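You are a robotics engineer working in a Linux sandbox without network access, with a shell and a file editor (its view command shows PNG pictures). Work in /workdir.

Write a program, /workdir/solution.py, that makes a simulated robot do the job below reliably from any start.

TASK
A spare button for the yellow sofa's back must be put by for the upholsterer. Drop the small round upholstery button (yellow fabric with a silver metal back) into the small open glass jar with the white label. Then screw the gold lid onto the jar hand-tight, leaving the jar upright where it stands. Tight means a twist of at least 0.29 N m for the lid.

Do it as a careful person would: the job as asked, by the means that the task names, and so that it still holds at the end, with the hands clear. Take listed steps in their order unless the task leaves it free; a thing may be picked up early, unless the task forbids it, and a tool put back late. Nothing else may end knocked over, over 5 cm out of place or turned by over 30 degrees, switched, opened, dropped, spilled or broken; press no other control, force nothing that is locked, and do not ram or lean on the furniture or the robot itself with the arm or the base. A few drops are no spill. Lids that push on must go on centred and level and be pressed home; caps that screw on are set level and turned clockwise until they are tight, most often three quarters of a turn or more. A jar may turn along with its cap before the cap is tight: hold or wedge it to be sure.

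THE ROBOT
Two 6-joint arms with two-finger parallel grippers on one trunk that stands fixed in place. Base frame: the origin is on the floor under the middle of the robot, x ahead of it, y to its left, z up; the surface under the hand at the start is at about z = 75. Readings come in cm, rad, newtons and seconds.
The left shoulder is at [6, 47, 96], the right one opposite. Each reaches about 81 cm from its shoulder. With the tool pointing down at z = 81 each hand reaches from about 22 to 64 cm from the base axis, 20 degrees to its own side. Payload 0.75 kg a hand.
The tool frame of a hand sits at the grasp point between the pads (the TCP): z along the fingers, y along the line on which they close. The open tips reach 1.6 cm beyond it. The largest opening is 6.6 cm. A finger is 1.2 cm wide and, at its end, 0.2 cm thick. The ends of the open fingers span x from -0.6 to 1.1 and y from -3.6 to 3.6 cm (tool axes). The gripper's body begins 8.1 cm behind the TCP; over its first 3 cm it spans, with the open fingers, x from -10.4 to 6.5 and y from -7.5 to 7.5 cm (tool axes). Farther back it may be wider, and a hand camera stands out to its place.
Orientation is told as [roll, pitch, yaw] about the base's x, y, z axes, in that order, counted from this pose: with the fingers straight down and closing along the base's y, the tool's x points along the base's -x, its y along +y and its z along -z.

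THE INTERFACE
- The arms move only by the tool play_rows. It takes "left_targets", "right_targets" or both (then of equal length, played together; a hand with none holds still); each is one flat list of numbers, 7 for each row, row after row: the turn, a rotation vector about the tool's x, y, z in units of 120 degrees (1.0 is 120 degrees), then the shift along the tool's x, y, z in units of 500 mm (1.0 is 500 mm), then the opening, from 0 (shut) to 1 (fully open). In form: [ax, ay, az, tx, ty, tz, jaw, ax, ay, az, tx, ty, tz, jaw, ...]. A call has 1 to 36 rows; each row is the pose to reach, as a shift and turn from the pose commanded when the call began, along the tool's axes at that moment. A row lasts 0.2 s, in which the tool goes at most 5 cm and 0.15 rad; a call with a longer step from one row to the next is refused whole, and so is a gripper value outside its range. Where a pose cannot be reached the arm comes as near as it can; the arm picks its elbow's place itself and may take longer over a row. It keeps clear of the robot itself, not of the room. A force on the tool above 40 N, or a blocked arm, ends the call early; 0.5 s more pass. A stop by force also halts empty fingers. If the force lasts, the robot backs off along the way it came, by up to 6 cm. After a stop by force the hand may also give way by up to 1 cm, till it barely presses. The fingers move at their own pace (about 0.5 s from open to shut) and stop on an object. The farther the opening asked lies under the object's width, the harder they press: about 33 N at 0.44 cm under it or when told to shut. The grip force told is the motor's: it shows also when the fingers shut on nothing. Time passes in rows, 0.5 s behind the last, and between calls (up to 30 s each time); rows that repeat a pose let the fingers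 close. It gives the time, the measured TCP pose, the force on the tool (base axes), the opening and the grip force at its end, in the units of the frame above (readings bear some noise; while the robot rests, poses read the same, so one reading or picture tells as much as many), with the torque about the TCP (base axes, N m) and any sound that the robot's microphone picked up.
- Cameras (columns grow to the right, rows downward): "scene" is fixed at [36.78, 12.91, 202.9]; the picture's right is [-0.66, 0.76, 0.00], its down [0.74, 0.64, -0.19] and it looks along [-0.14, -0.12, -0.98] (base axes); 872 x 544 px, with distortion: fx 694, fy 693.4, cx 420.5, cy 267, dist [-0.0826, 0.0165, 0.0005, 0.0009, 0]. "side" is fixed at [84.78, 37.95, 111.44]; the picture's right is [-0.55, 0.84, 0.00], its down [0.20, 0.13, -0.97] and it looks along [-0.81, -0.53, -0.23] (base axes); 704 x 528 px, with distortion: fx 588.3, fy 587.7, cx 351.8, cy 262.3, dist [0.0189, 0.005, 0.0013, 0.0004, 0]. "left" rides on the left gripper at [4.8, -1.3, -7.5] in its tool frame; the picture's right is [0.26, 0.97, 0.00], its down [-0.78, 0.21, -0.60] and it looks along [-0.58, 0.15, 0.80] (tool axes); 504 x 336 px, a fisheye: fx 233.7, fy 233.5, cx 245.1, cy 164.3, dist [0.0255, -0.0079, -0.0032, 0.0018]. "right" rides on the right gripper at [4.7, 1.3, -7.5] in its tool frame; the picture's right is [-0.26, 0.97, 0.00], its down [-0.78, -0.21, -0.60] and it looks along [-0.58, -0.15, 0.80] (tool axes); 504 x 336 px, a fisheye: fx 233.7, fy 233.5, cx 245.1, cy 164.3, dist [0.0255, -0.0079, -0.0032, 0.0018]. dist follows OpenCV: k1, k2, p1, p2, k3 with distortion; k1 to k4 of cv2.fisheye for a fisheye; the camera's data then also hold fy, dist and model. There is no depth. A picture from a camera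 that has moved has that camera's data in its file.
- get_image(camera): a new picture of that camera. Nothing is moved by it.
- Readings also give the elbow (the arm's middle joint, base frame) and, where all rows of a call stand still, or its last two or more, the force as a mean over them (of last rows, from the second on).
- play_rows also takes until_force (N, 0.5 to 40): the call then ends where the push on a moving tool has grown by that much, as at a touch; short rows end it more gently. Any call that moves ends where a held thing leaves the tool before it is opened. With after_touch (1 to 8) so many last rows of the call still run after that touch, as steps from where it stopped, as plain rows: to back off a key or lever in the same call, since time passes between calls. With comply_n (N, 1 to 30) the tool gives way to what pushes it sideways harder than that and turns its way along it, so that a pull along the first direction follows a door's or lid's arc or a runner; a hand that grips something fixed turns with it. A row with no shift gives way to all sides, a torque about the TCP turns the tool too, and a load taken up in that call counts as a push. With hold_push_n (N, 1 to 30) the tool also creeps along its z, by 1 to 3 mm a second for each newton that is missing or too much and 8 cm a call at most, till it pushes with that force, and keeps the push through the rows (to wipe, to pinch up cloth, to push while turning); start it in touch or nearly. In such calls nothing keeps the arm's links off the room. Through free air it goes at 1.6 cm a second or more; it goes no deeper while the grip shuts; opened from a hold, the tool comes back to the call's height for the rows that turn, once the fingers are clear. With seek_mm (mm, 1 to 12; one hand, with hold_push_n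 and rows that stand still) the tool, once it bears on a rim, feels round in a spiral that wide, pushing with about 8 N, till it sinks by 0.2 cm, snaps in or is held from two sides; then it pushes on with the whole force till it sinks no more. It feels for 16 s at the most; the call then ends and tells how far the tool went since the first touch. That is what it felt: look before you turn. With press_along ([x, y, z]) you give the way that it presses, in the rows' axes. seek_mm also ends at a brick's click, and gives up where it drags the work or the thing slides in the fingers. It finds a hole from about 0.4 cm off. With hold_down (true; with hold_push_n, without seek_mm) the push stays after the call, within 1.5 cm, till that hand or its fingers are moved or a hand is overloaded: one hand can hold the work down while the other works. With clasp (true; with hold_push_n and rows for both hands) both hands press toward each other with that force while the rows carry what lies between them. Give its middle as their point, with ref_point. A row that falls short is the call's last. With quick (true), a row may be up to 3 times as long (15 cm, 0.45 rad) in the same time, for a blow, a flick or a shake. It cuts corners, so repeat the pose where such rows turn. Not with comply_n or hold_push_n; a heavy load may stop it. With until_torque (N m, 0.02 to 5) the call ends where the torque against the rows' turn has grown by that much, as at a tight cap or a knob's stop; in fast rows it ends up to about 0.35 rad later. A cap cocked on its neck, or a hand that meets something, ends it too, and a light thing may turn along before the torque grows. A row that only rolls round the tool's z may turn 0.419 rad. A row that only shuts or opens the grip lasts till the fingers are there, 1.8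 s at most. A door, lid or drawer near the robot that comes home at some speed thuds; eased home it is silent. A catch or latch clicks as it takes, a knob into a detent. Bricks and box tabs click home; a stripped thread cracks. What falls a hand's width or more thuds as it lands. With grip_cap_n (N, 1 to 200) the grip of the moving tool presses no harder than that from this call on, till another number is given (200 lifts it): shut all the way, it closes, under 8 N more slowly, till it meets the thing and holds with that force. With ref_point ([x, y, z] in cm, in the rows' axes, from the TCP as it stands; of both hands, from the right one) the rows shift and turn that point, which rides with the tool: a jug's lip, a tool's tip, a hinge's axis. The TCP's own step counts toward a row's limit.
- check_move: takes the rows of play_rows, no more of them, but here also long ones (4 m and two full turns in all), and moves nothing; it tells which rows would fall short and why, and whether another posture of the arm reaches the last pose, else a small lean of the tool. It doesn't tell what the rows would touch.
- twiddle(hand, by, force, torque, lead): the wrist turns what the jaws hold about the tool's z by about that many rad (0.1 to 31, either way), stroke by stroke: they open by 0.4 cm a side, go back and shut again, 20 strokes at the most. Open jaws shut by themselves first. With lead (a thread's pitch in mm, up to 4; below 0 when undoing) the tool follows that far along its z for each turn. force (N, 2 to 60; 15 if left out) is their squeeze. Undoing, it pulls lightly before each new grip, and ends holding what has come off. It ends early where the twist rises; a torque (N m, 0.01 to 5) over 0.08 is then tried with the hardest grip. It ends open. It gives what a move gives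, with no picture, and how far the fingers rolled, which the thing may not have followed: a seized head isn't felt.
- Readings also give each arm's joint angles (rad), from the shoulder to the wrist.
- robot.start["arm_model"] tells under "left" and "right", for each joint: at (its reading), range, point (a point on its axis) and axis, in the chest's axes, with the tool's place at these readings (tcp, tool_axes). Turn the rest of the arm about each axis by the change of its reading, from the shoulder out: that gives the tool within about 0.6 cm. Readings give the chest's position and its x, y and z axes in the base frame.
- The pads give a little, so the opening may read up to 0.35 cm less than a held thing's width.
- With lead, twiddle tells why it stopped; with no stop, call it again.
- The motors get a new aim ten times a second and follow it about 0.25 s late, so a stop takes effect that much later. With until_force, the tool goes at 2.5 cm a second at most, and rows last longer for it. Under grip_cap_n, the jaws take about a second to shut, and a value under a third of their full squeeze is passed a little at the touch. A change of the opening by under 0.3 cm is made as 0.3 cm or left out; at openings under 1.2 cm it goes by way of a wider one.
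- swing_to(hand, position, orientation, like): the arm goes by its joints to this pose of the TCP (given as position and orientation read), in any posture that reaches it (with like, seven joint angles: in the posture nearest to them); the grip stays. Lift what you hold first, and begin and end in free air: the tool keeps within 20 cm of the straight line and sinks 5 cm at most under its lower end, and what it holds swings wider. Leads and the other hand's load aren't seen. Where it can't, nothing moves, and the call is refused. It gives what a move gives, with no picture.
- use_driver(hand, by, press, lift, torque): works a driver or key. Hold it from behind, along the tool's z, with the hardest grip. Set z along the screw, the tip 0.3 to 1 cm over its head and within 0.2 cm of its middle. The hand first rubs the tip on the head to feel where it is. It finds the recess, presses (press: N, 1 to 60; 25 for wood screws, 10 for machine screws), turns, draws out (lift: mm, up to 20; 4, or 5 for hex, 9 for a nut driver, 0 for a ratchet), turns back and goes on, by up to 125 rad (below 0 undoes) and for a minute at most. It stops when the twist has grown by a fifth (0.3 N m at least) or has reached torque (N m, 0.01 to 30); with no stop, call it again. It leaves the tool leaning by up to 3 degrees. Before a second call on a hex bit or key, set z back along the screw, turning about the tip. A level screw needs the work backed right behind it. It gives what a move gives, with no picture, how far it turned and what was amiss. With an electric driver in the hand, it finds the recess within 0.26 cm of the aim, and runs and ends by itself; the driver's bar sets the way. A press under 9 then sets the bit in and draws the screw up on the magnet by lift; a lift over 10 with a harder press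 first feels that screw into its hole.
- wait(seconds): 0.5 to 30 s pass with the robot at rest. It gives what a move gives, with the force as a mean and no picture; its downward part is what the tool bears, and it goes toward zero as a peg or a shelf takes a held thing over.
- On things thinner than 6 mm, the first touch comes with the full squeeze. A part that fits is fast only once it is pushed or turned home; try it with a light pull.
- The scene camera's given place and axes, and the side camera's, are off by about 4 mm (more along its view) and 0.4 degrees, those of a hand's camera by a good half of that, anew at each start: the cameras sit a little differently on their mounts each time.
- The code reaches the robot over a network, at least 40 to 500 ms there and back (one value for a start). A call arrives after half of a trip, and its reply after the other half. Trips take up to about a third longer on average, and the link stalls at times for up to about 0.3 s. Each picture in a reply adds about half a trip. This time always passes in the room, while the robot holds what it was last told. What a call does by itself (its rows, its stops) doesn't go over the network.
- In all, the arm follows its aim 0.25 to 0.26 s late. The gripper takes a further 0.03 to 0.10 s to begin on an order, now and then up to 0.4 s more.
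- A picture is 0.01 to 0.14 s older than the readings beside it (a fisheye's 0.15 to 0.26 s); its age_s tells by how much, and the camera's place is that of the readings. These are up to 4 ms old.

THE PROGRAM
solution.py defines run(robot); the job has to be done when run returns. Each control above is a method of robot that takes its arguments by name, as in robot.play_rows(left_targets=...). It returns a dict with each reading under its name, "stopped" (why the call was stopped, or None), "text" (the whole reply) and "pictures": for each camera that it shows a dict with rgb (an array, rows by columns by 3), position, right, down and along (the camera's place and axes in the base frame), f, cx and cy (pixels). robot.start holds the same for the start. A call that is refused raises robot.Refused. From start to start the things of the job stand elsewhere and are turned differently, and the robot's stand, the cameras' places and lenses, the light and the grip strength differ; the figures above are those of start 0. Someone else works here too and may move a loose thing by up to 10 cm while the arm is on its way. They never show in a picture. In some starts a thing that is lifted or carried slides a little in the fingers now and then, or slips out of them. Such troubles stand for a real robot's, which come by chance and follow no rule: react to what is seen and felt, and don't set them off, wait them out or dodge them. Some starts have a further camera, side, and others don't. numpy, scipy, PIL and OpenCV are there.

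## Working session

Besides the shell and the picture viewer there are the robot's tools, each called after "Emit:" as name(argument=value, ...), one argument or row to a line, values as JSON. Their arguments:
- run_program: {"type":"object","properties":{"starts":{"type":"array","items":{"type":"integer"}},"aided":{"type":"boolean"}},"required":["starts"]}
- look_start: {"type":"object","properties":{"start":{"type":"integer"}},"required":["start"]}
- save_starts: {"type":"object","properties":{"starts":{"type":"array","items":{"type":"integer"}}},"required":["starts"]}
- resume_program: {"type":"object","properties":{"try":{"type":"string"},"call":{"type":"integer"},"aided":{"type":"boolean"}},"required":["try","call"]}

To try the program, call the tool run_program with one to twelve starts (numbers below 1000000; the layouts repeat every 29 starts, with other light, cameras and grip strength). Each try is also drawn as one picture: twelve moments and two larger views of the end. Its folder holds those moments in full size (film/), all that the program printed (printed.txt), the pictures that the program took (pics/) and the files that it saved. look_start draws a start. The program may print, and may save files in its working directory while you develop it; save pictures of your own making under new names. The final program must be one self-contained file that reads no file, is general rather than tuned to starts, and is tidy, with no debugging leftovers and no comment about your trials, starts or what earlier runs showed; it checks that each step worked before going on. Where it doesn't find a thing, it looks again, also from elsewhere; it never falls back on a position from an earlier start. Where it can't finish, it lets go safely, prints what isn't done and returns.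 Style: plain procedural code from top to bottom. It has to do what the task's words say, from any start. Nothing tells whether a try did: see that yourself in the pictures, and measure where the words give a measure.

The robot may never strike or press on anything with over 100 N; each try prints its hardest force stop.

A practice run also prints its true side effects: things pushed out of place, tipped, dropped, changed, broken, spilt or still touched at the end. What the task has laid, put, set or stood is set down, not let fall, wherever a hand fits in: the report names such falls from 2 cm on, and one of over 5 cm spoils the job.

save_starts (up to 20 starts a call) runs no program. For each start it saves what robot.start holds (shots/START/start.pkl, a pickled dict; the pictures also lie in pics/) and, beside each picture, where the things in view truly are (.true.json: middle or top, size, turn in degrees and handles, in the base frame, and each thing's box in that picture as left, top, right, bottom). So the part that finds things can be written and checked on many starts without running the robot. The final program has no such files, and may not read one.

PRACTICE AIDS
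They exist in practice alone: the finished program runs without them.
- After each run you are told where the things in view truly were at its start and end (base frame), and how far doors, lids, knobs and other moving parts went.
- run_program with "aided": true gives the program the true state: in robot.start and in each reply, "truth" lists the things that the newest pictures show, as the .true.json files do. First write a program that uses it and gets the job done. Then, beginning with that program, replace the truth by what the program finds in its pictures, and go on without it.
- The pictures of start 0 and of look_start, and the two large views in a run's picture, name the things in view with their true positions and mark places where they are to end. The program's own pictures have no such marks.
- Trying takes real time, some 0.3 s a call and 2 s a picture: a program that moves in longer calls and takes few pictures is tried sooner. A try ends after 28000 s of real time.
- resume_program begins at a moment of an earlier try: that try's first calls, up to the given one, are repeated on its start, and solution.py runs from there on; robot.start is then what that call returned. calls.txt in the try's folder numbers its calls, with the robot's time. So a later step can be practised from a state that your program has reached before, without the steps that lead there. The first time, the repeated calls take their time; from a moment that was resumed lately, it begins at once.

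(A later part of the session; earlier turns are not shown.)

```bash
cd /workdir; mkdir -p v; cat > mont.py <<'E'
import cv2, numpy as np, sys
def mont(files, cols, w, out):
    ims=[]
    for f in files:
        im=cv2.imread(f); h=int(im.shape[0]*w/im.shape[1]); im=cv2.resize(im,(w,h),interpolation=cv2.INTER_AREA if w<im.shape[1] else cv2.INTER_CUBIC)
        cv2.putText(im,f[-28:],(3,12),0,0.4,(0,0,255),1); ims.append(im)
    H=max(i.shape[0] for i in ims)
    ims=[np.pad(i,((0,H-i.shape[0]),(0,0),(0,0))) for i in ims]
    while len(ims)%cols: ims.append(np.zeros_like(ims[0]))
    cv2.imwrite(out,np.vstack([np.hstack(ims[i:i+cols]) for i in range(0,len(ims),cols)]))
if __name__=='__main__':
    mont(sys.argv[4:],int(sys.argv[2]),int(sys.argv[3]),sys.argv[1])
E
python3 mont.py v/a.png 3 620 $(for i in 1 2 3 4 5 6 8 11 16 19 27 30; do echo shots/$i/pics/000_scene.png; done)
python3 mont.py v/b.png 3 620 $(for i in 1 2 3 4 5 6 8 11 19; do echo shots/$i/pics/000_side.png; done)
```

```text
(no output)
```

View /workdir/v/a.png

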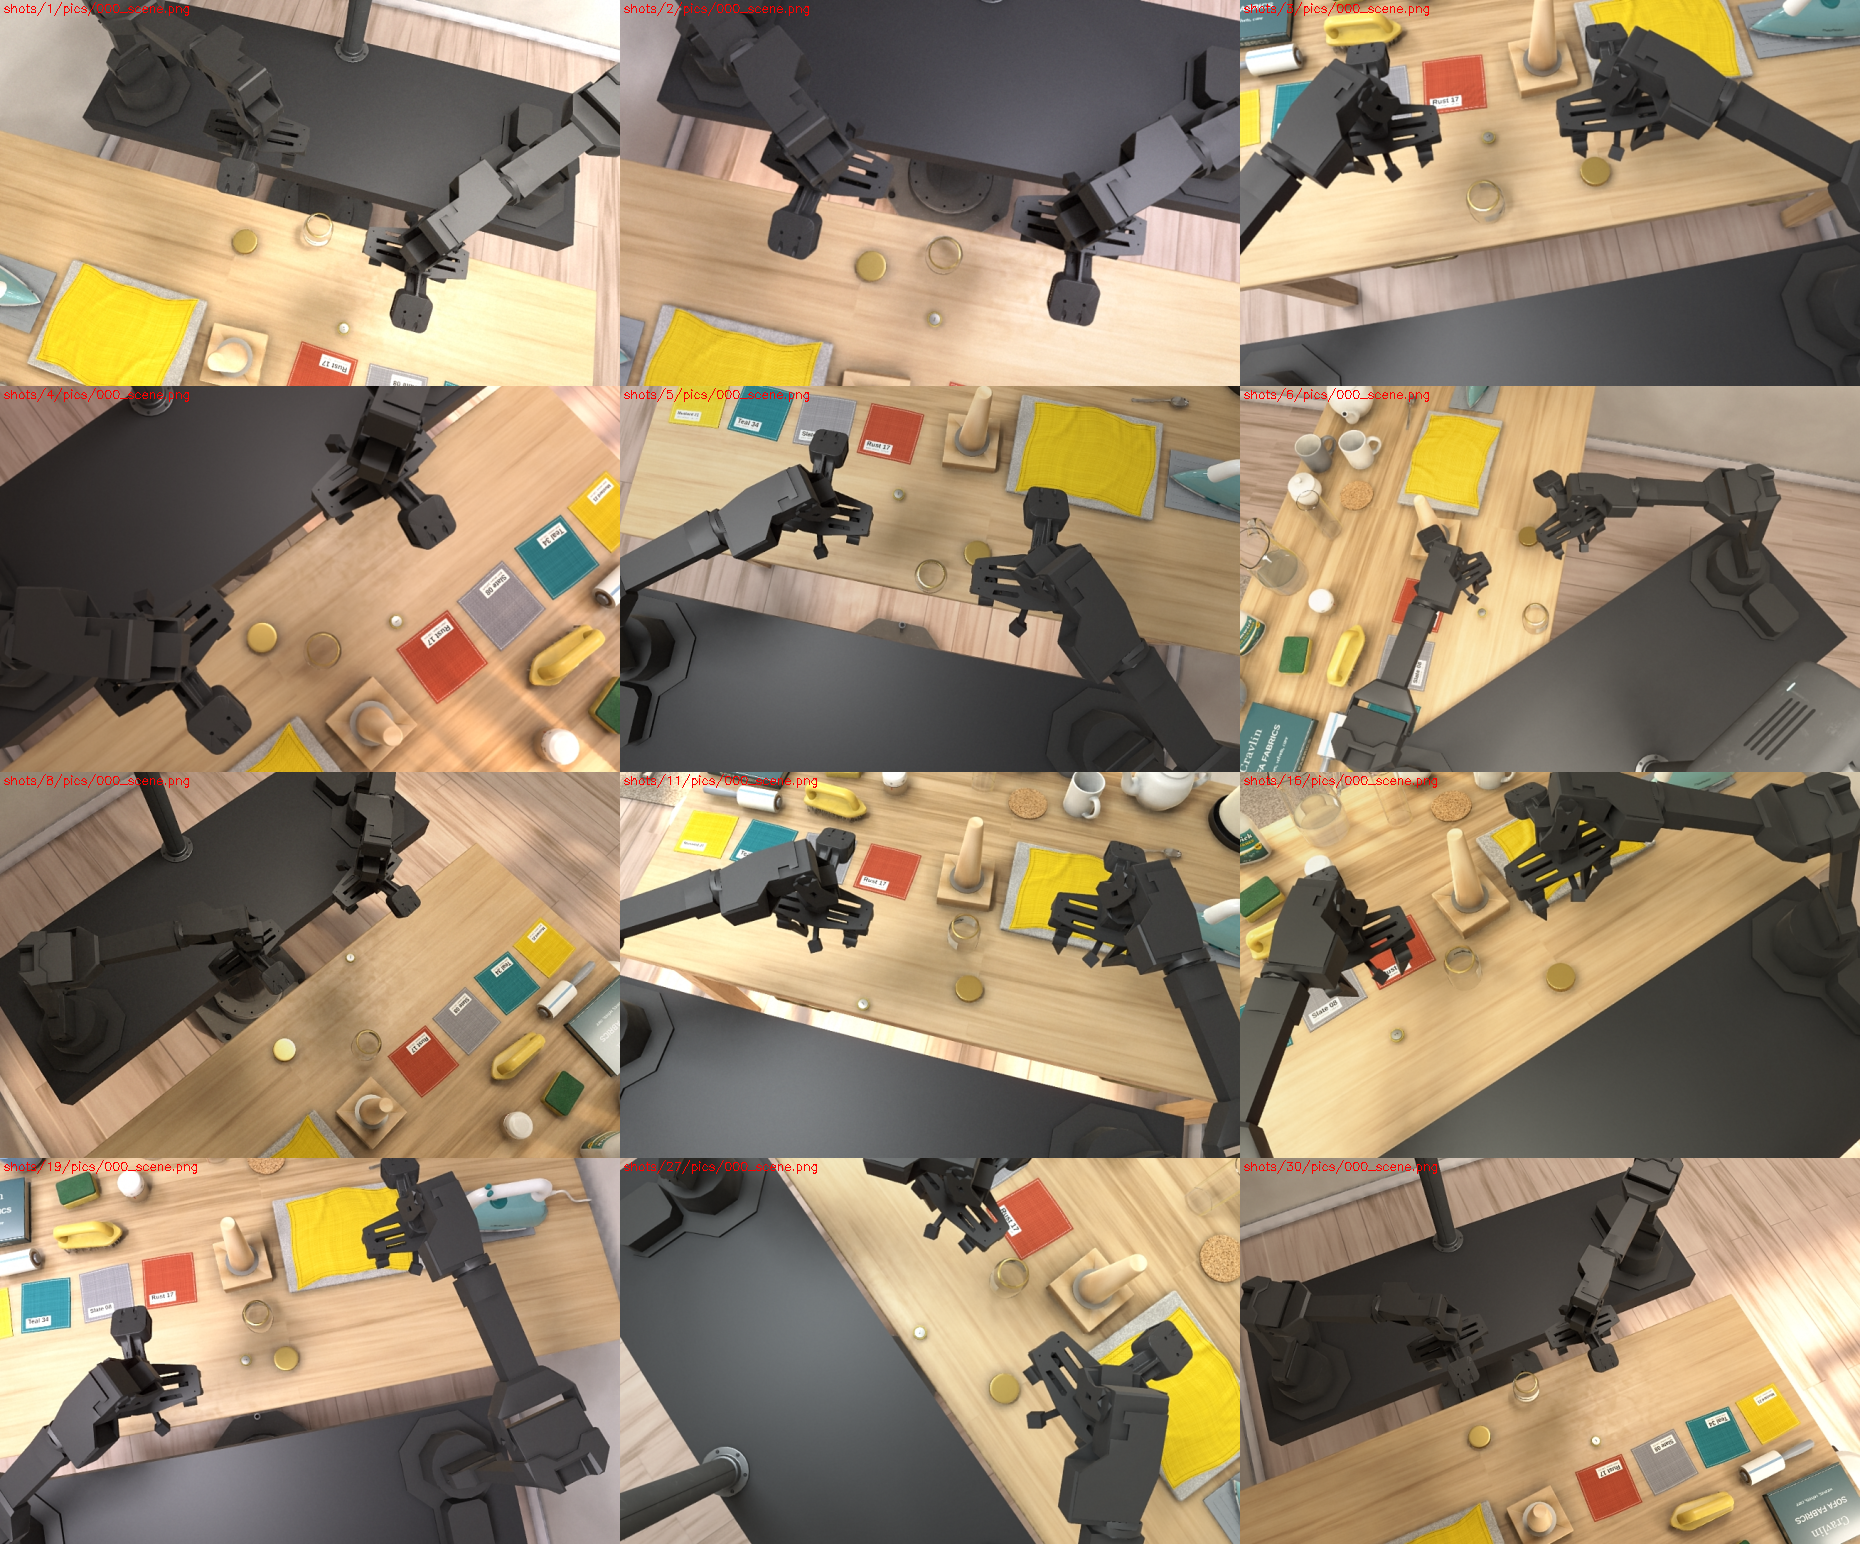

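View /workdir/v/b.png

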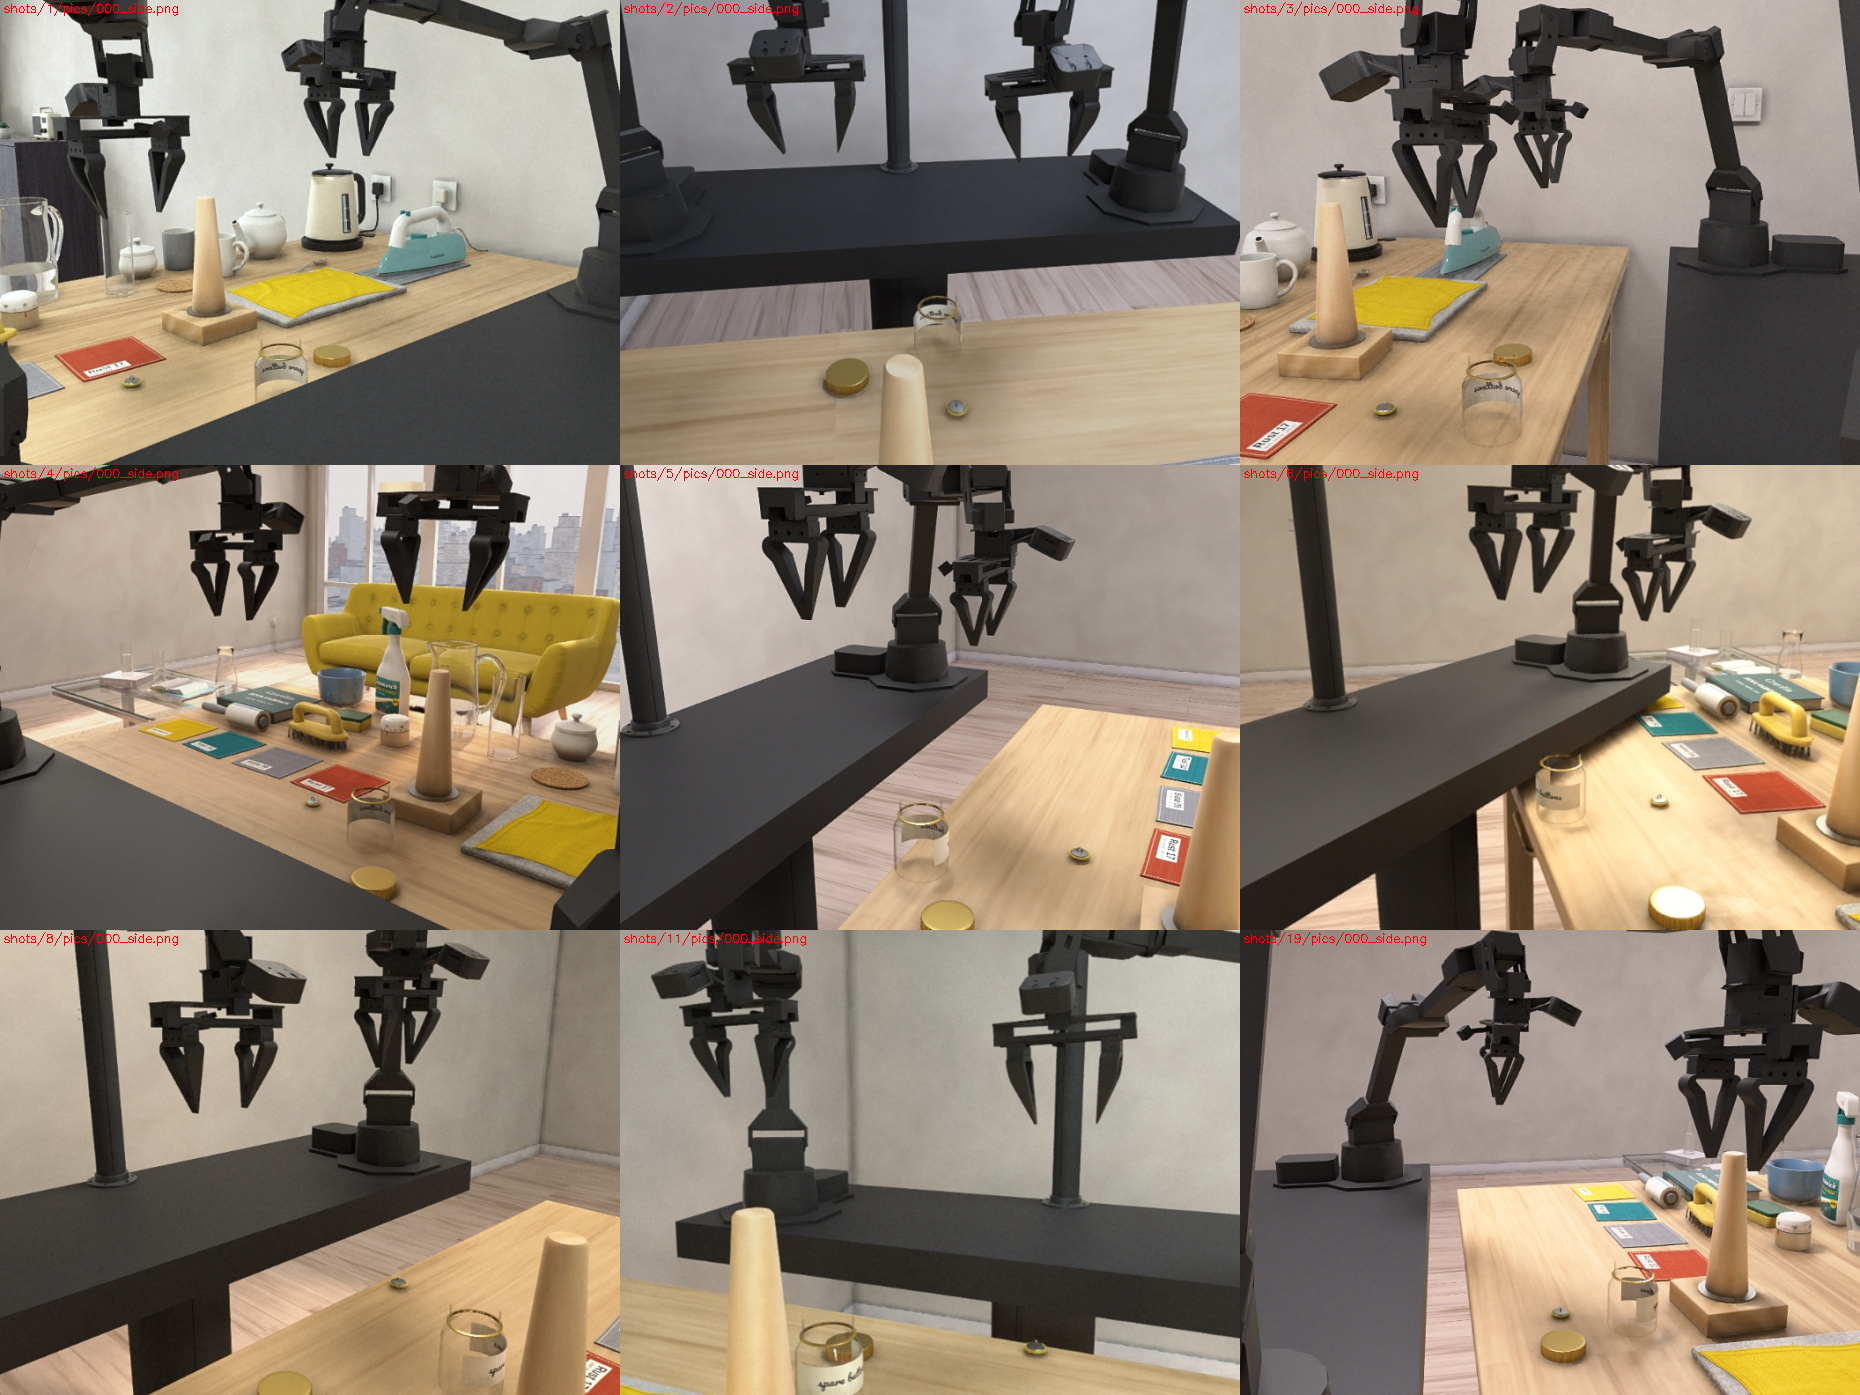

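```bash
cd /workdir; cat > crop.py <<'E'
import cv2, json, numpy as np
def crops(name, cam, starts, out, S=300, pad=0.25, cols=6):
    ims=[]
    for s in starts:
        T={t['name']:t for t in json.load(open(f'shots/{s}/pics/000_{cam}.true.json'))['things']}
        if name not in T: continue
        l,t,r,b=T[name]['box']; im=cv2.imread(f'shots/{s}/pics/000_{cam}.png')
        c=((l+r)/2,(t+b)/2); w=max(r-l,b-t)*(1+pad)
        k=S/w
        M=np.array([[k,0,S/2-k*c[0]],[0,k,S/2-k*c[1]]])
        o=cv2.warpAffine(im,M,(S,S),flags=cv2.INTER_CUBIC); cv2.putText(o,f'{s} {int(w)}',(3,14),0,.5,(0,0,255),1); ims.append((w,o))
    return ims
def save(ims,out,cols):
    while len(ims)%cols: ims.append(np.zeros_like(ims[0]))
    cv2.imwrite(out,np.vstack([np.hstack(ims[i:i+cols]) for i in range(0,len(ims),cols)]))
if __name__=='__main__':
    A=[]
    for n,k in(('button jar',8),('lid',4),('upholstery button',4)):
        A+=[o for w,o in sorted(crops(n,'side',range(40),None,S=400),key=lambda x:-x[0])[:k]]
    save(A,'v/a.png',4)
E
python3 crop.py
```

```text
(no output)
```

View /workdir/v/a.png

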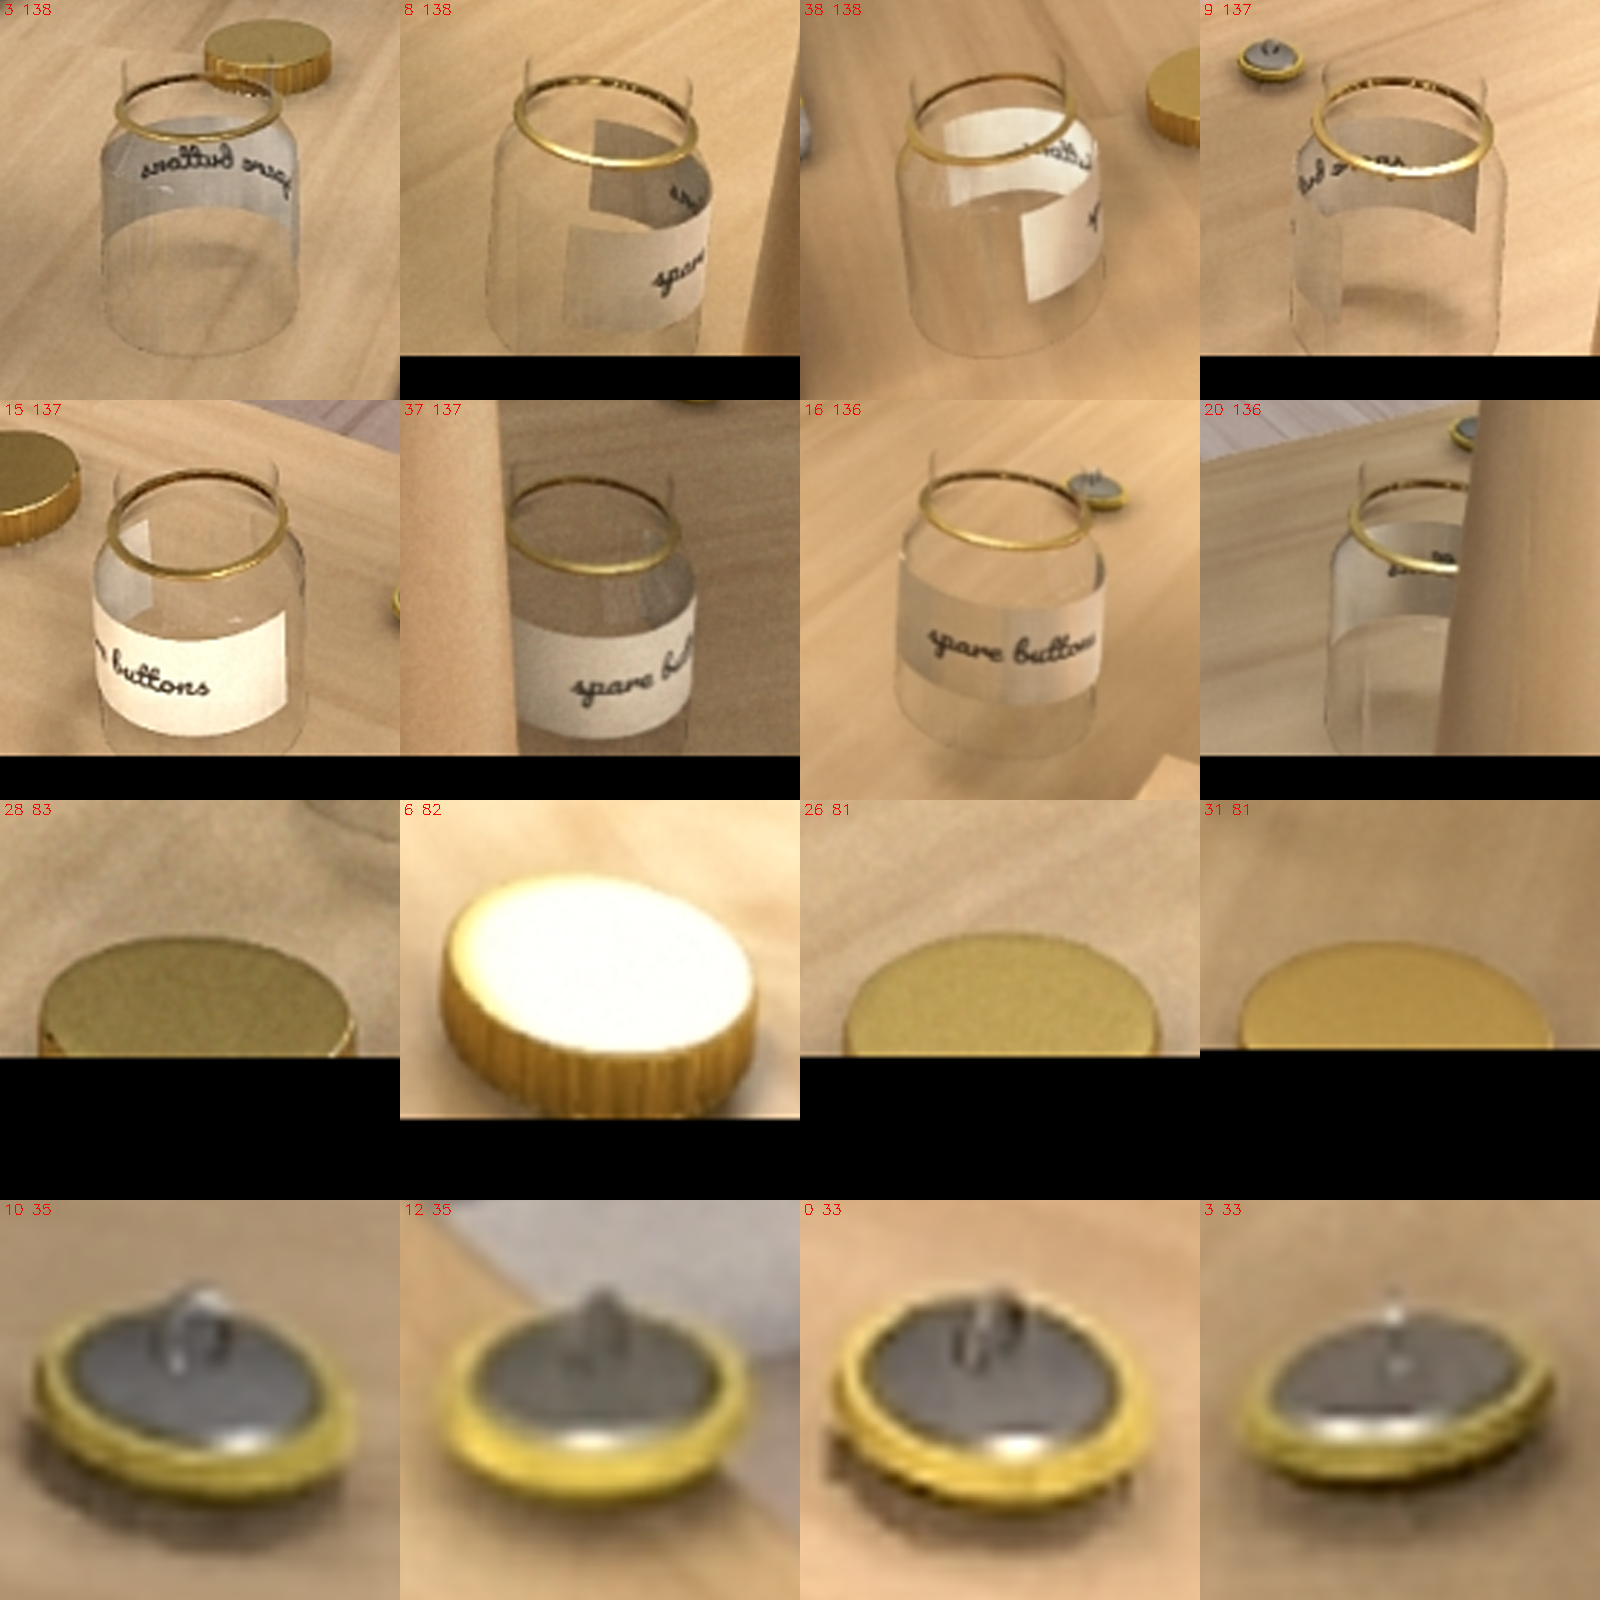

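```bash
cd /workdir; mkdir -p dev; cat > dev/base.py <<'E'
import numpy as np, cv2, pickle, time
from scipy.spatial.transform import Rotation as Rot
R0=np.diag([-1.,1,-1])
LOG=[]; S={}
def ori(rpy): return Rot.from_euler('xyz',rpy).as_matrix()@R0
def note(r,tag=''):
    S.update({k:v for k,v in r.items() if k not in('pictures',)})
    LOG.append((tag,{k:v for k,v in r.items()}))
    return r
def pose(h): return np.array(S[h+'_position']),ori(S[h+'_orientation'])
CMD={}; JAW={'left':1.,'right':1.}
def rows_to(h,p,R,jaw=None,step=4.,hold=0,rstep=0.14):
    p0,Ra=CMD[h]
    d=Ra.T@(p-p0); w=Rot.from_matrix(Ra.T@R).as_rotvec()
    n=int(max(1,np.ceil(np.linalg.norm(d)/step),np.ceil(np.linalg.norm(w)/rstep)))
    if jaw is not None: JAW[h]=jaw
    out=[]
    for i in list(range(1,n+1))+[n]*hold:
        out+=list(w*i/n/(2*np.pi/3))+list(d*i/n/50)+[JAW[h]]
    return [float(x) for x in out]
def go(robot,h,p,R,jaw=None,step=4.,hold=0,rstep=0.14,**kw):
    p=np.array(p,float)
    r=note(robot.play_rows(**{h+'_targets':rows_to(h,p,R,jaw,step,hold,rstep)},**kw),'go '+h)
    CMD[h]=(p,R)
    q,Q=pose(h)
    print(f"t={r['t']:.1f} {h} cmd {p.round(2)} err {(q-p).round(2)} rot {np.degrees(Rot.from_matrix(Q@R.T).as_rotvec()).round(1)} F {r[h+'_force']} T {r[h+'_torque']} w {r[h+'_grip_width']} g {r[h+'_gripper_force']} stop {r['stopped']} pics {list(r.get('pictures',{}))}")
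    return r
def pic(robot,c,tag=''):
    r=note(robot.get_image(camera=c),'pic '+c+' '+tag); LOG[-1][1]['S']=dict(S); return r['pictures'][c]
def init(robot):
    note(robot.start,'start')
    for h in('left','right'): CMD[h]=pose(h)
def truth(r):
    t=r['truth']
    if isinstance(t,dict): t=t.get('things',t)
    return {x['name']:x for x in t}
def dump(): pickle.dump(LOG,open('log.pkl','wb'))
E
cat > dev/e1.py <<'E'
def run(robot):
    init(robot)
    print(robot.start['truth'])
    try:
        T=truth(robot.start)
        L=np.array(T['lid']['centre']);J=np.array(T['button jar']['centre']);B=np.array(T['upholstery button']['centre'])
        r=go(robot,'left',[28,40,103],ori([0,0,0])); print(r['text']); print(r.keys())
        go(robot,'right',[28,-40,103],ori([0,0,0]))
        pic(robot,'scene'); print(LOG[-1][1]['text'], LOG[-1][1].keys())
        h='right'
        for P,z,yaw in((L,100,0),(L,92,0),(L,85,0),(L,80,0),(L,85,0.8),(L,85,-0.8),(L,95,0),(J,95,0),(J,90,0),(J,90,.8),(J,90,-.8)):
            go(robot,h,[P[0],P[1],z],ori([0,0,yaw]),hold=1); pic(robot,h)
        for dx in (0.1,0.2,0.3,0.4,0.5,0.6,0.4,0.2,0,-.2):
            go(robot,h,[J[0]+dx,J[1],90],ori([0,0,-.8]))
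        for dx in (0.1,0.2,0.3,0.4,0.5,0.6,0.4,0.2,0,-.2):
            go(robot,h,[J[0],J[1]+dx,90],ori([0,0,-.8]))
        go(robot,'right',[28,-40,103],ori([0,0,0]))
        h='left'
        for P,z,yaw in((B,100,0),(B,92,0),(B,85,0),(B,80,0),(B,95,0),(J,95,0),(J,90,0),(J,90,.8),(J,90,-.8)):
            go(robot,h,[P[0],P[1],z],ori([0,0,yaw]),hold=1); pic(robot,h)
    finally: dump()
E
cat dev/base.py dev/e1.py > solution.py
```

```text
(no output)
```

Emit:
run_program(
  starts=[0,1],
  aided=true,
)

```text
start 0: the program ran to its end; ended at 90 s after 64 calls; force stops 0; side effects: none; picture: runs/003_start0/film.png
truly, at the start (base frame, cm): upholstery button middle [34.4, 15.3, 75.8], turned -17.0 degrees; button jar middle [36.0, 1.7, 79.6], turned -120.0 degrees; lid middle [35.0, -17.0, 75.7], turned -90.0 degrees; spare sofa leg middle [60.0, -11.0, 87.9], turned -86.0 degrees; spare corner block middle [60.0, -11.0, 76.9], turned -86.0 degrees; fabric swatch middle [59.6, 7.9, 75.1], its own corners [[53.4, 14.8, 75.2], [52.8, 1.8, 75.1], [65.7, 1.1, 75.1], [66.3, 14.1, 75.1]], 100% lying open
truly, at the end (base frame, cm): upholstery button middle [34.4, 15.3, 75.8], turned -17.0 degrees; button jar middle [36.0, 1.7, 79.6], turned -120.0 degrees; lid middle [35.0, -17.0, 75.7], turned -90.0 degrees; spare sofa leg middle [60.0, -11.0, 87.9], turned -86.0 degrees; fabric swatch middle [59.6, 7.9, 75.1], its own corners [[53.4, 14.8, 75.2], [52.8, 1.8, 75.1], [65.7, 1.1, 75.1], [66.3, 14.1, 75.1]], 100% lying open; spare corner block middle [60.0, -11.0, 76.9], turned -86.0 degrees; fabric swatch middle [59.6, 23.9, 75.1], its own corners [[52.9, 30.3, 75.1], [53.3, 17.4, 75.1], [66.2, 17.6, 75.1], [65.8, 30.5, 75.1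]], 100% lying open; armrest cover middle [63.0, -38.4, 76.5], its own corners [[50.6, -22.7, 76.5], [50.7, -52.1, 76.5], [73.4, -53.1, 76.9], [73.4, -23.9, 76.6]], 100% lying open; pressing board middle [62.8, -38.0, 75.7], turned -90.0 degrees
0.4  0.2  0.1] F [-14.6, -23.9, -4.6] T [0.25, -0.19, -0.01] w 6.6 g 0.0 stop None pics []
t=56.0 right cmd [36.   2.2 90. ] err [ 0.25 -0.04  0.3 ] rot [ 0.1 -0.1  0.2] F [-16.7, -27.9, -4.8] T [0.27, -0.18, 0.04] w 6.6 g 0.1 stop None pics []
t=57.2 right cmd [36.   2.3 90. ] err [ 0.26 -0.09  0.35] rot [ 0.1 -0.1  0.2] F [-16.6, -28.9, -5.2] T [0.26, -0.18, 0.05] w 6.6 g 0.0 stop None pics []
t=58.3 right cmd [36.   2.1 90. ] err [ 0.17  0.   -0.09] rot [-0.3  0.1  0.1] F [8.3, 13.7, 5.8] T [-0.27, 0.11, 0.05] w 6.6 g 0.0 stop None pics []
t=59.7 right cmd [36.   1.9 90. ] err [ 0.03  0.   -1.03] rot [-0.9  0.5  0.1] F [13.7, 23.0, 2.6] T [-0.23, 0.24, 0.02] w 6.6 g 0.1 stop None pics []
t=60.9 right cmd [36.   1.7 90. ] err [-0.07 -0.03 -1.75] rot [-1.5  0.8  0.1] F [19.0, 30.8, 1.5] T [-0.22, 0.24, 0.01] w 6.6 g 0.1 stop None pics []
t=62.0 right cmd [36.   1.5 90. ] err [-0.22 -0.05 -1.93] rot [-1.7  1.   0.1] F [19.3, 32.8, 0.1] T [-0.23, 0.22, -0.02] w 6.6 g 0.0 stop None pics []
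t=65.3 right cmd [ 28. -40. 103.] err [ 0.07  0.37 -0.26] rot [ 0.4  0.3 -0.1] F [11.8, 4.5, 3.6] T [0.18, -0.25, -0.05] w 6.6 g 0.0 stop None pics []
t=67.9 left cmd [ 34.4  15.3 100. ] err [-0.07  0.1   0.19] rot [-0.3  0.   0. ] F [-9.9, 13.7, -6.1] T [-0.37, -0.21, 0.01] w 6.6 g 0.0 stop None pics []
t=70.2 left cmd [34.4 15.3 92. ] err [ 0.26 -0.26  0.71] rot [-0.6 -0.3  0.1] F [2.5, -1.8, 6.8] T [0.23, 0.32, 0.0] w 6.6 g 0.1 stop None pics []
t=72.5 left cmd [34.4 15.3 85. ] err [ 0.44 -0.47  0.67] rot [-0.6 -0.3  0.1] F [2.2, -2.4, 6.4] T [0.28, 0.31, 0.06] w 6.6 g 0.1 stop None pics []
t=74.7 left cmd [34.4 15.3 80. ] err [ 0.42 -0.44  0.77] rot [-0.6 -0.4  0.1] F [2.8, -2.0, 6.8] T [0.24, 0.29, 0.0] w 6.6 g 0.1 stop None pics []
t=77.4 left cmd [34.4 15.3 95. ] err [-0.19  0.14 -1.39] rot [1.2 1.4 0.1] F [1.1, 0.4, -9.2] T [-0.37, -0.23, 0.01] w 6.6 g 0.0 stop None pics []
t=80.0 left cmd [36.   1.7 95. ] err [-0.26  0.    0.38] rot [-0.1  0.   0. ] F [-14.6, 24.0, -6.7] T [-0.39, -0.14, -0.02] w 6.6 g 0.1 stop None pics []
t=82.2 left cmd [36.   1.7 90. ] err [-0.13 -0.24  0.73] rot [-0.4 -0.2 -0. ] F [2.9, -3.5, 6.4] T [0.27, 0.35, 0.0] w 6.6 g 0.0 stop None pics []
t=85.2 left cmd [36.   1.7 90. ] err [-0.01 -0.06  0.33] rot [-0.2 -0.2  0. ] F [-6.8, 10.2, 1.2] T [0.0, 0.16, -0.02] w 6.6 g 0.1 stop None pics []
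t=89.5 left cmd [36.   1.7 90. ] err [ 0.01 -0.08  0.29] rot [-0.2 -0.2  0.3] F [-9.7, 13.4, -1.8] T [-0.25, -0.03, 0.06] w 6.6 g 0.0 stop None pics []

start 1: the program ran to its end; ended at 69 s after 64 calls; force stops 0; side effects: none; picture: runs/003_start1/film.png
truly, at the start (base frame, cm): upholstery button middle [47.8, 15.1, 75.8], turned -160.0 degrees; button jar middle [28.3, 3.9, 79.6], turned 43.0 degrees; lid middle [35.0, -12.0, 75.7], turned -90.0 degrees; fabric swatch middle [59.6, 12.9, 75.1], its own corners [[53.4, 19.7, 75.2], [52.8, 6.8, 75.1], [65.7, 6.1, 75.1], [66.3, 19.0, 75.1]], 100% lying open; fabric swatch middle [59.6, 28.9, 75.1], its own corners [[52.9, 35.3, 75.1], [53.3, 22.4, 75.1], [66.2, 22.6, 75.1], [65.8, 35.5, 75.1]], 100% lying open; spare sofa leg middle [60.0, -6.0, 87.9], turned -86.0 degrees; spare corner block middle [60.0, -6.0, 76.9], turned -86.0 degrees; fabric swatch middle [59.6, 44.9, 75.1], its own corners [[53.6, 52.0, 75.1], [52.6, 39.0, 75.1], [65.5, 37.9, 75.1], [66.5, 50.8, 75.2]], 100% lying open
truly, at the end (base frame, cm): upholstery button middle [44.7, 20.5, 75.8], turned -166.0 degrees; button jar middle [28.3, 3.9, 79.6], turned 43.0 degrees; lid middle [35.0, -12.0, 75.7], turned -90.0 degrees; spare sofa leg middle [60.0, -6.0, 87.9], turned -86.0 degrees; spare corner block middle [60.0, -6.0, 76.9], turned -86.0 degrees; fabric swatch middle [59.6, 12.9, 75.1], its own corners [[53.4, 19.7, 75.2], [52.8, 6.8, 75.1], [65.7, 6.1, 75.1], [66.3, 19.0, 75.1]], 100% lying open; fabric swatch middle [59.6, 28.9, 75.1], its own corners [[52.9, 35.3, 75.1], [53.3, 22.4, 75.1], [66.2, 22.6, 75.1], [65.8, 35.5, 75.1]], 100% lying open; armrest cover middle [63.0, -33.4, 76.5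], its own corners [[50.6, -17.7, 76.5], [50.7, -47.1, 76.5], [73.4, -48.1, 76.9], [73.4, -18.9, 76.6]], 100% lying open; pressing board middle [62.8, -33.0, 75.7], turned -90.0 degrees
truly, parts that move: dial turns from 0 (shut) to 355 (open) degrees: 0 at the start, 0 to 0 on the way, 0 at the end; sticky lint roll turns from 0 (shut) to 360 (open) degrees: -0 at the start, -0 to -0 on the way, -0 at the end
0.17 -0.02  0.25] rot [ 0.2 -0.   0.1] F [-11.9, -28.9, -4.8] T [0.43, -0.12, 0.01] w 6.6 g 0.0 stop None pics []
t=42.9 right cmd [28.3  4.4 90. ] err [ 0.15 -0.03  0.28] rot [ 0.2 -0.   0.1] F [-12.2, -28.5, -5.0] T [0.43, -0.12, 0.03] w 6.6 g 0.0 stop None pics []
t=43.7 right cmd [28.3  4.5 90. ] err [0.18 0.   0.34] rot [ 0.3 -0.1  0.1] F [-9.1, -22.4, -3.1] T [0.3, -0.05, 0.01] w 6.6 g 0.0 stop None pics []
t=44.6 right cmd [28.3  4.3 90. ] err [0.14 0.11 0.08] rot [0.1 0.1 0.1] F [6.4, 13.4, 4.6] T [-0.37, 0.27, 0.01] w 6.6 g 0.1 stop None pics []
t=45.5 right cmd [28.3  4.1 90. ] err [ 0.06  0.1  -0.35] rot [-0.4  0.2  0.1] F [8.1, 17.7, 3.4] T [-0.4, 0.3, 0.01] w 6.6 g 0.0 stop None pics []
t=46.3 right cmd [28.3  3.9 90. ] err [-0.03  0.14 -0.86] rot [-0.7  0.3 -0. ] F [9.0, 23.0, 3.8] T [-0.39, 0.24, -0.04] w 6.6 g 0.1 stop None pics []
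t=47.2 right cmd [28.3  3.7 90. ] err [-0.14  0.05 -1.49] rot [-1.3  0.6  0.1] F [12.3, 28.9, 1.0] T [-0.36, 0.22, -0.02] w 6.6 g 0.1 stop None pics []
t=50.3 right cmd [ 28. -40. 103.] err [ 0.38  0.25 -0.33] rot [0.8 0.2 0.1] F [11.6, 4.5, 4.0] T [0.08, -0.38, -0.02] w 6.6 g 0.1 stop None pics []
t=52.7 left cmd [ 47.8  15.1 100. ] err [0.18 0.13 0.64] rot [-0.2 -0.2 -0. ] F [-20.8, 16.2, -8.8] T [-0.33, -0.27, -0.01] w 6.6 g 0.0 stop None pics []
t=54.2 left cmd [47.8 15.1 92. ] err [0.25 0.05 0.62] rot [-0.4 -0.4 -0. ] F [3.9, -1.3, 5.8] T [0.19, 0.41, -0.04] w 6.6 g 0.0 stop None pics []
t=55.8 left cmd [47.8 15.1 85. ] err [ 0.36 -0.05  0.61] rot [-0.4 -0.5 -0. ] F [2.2, -0.6, 5.6] T [0.18, 0.38, -0.02] w 6.6 g 0.1 stop None pics []
t=57.3 left cmd [47.8 15.1 80. ] err [ 0.31 -0.05  0.65] rot [-0.4 -0.5 -0. ] F [1.1, -1.6, 5.0] T [0.16, 0.39, 0.02] w 6.6 g 0.0 stop None pics []
t=59.2 left cmd [47.8 15.1 95. ] err [ 0.06  0.21 -1.87] rot [ 1.1  1.5 -0. ] F [-1.6, 1.0, -8.1] T [-0.33, -0.29, 0.0] w 6.6 g 0.1 stop None pics []
t=61.5 left cmd [28.3  3.9 95. ] err [-0.05  0.16 -1.16] rot [ 1.5  0.3 -0. ] F [8.3, -15.4, 0.2] T [0.26, 0.27, 0.01] w 6.6 g 0.0 stop None pics []
t=63.0 left cmd [28.3  3.9 90. ] err [ 0.   -0.09  0.64] rot [-0.3 -0.6 -0.1] F [0.8, -2.4, 5.9] T [0.36, 0.29, 0.01] w 6.6 g 0.2 stop None pics []
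t=65.4 left cmd [28.3  3.9 90. ] err [ 0.06 -0.01  0.44] rot [-0.2 -0.7 -0.6] F [0.4, -1.9, 3.7] T [0.43, 0.14, -0.08] w 6.6 g 0.1 stop None pics []
t=68.9 left cmd [28.3  3.9 90. ] err [0.09 0.01 0.21] rot [-0.  -0.5  0.1] F [-2.9, 5.7, 1.3] T [0.06, -0.09, -0.01] w 6.6 g 0.0 stop None pics []
```

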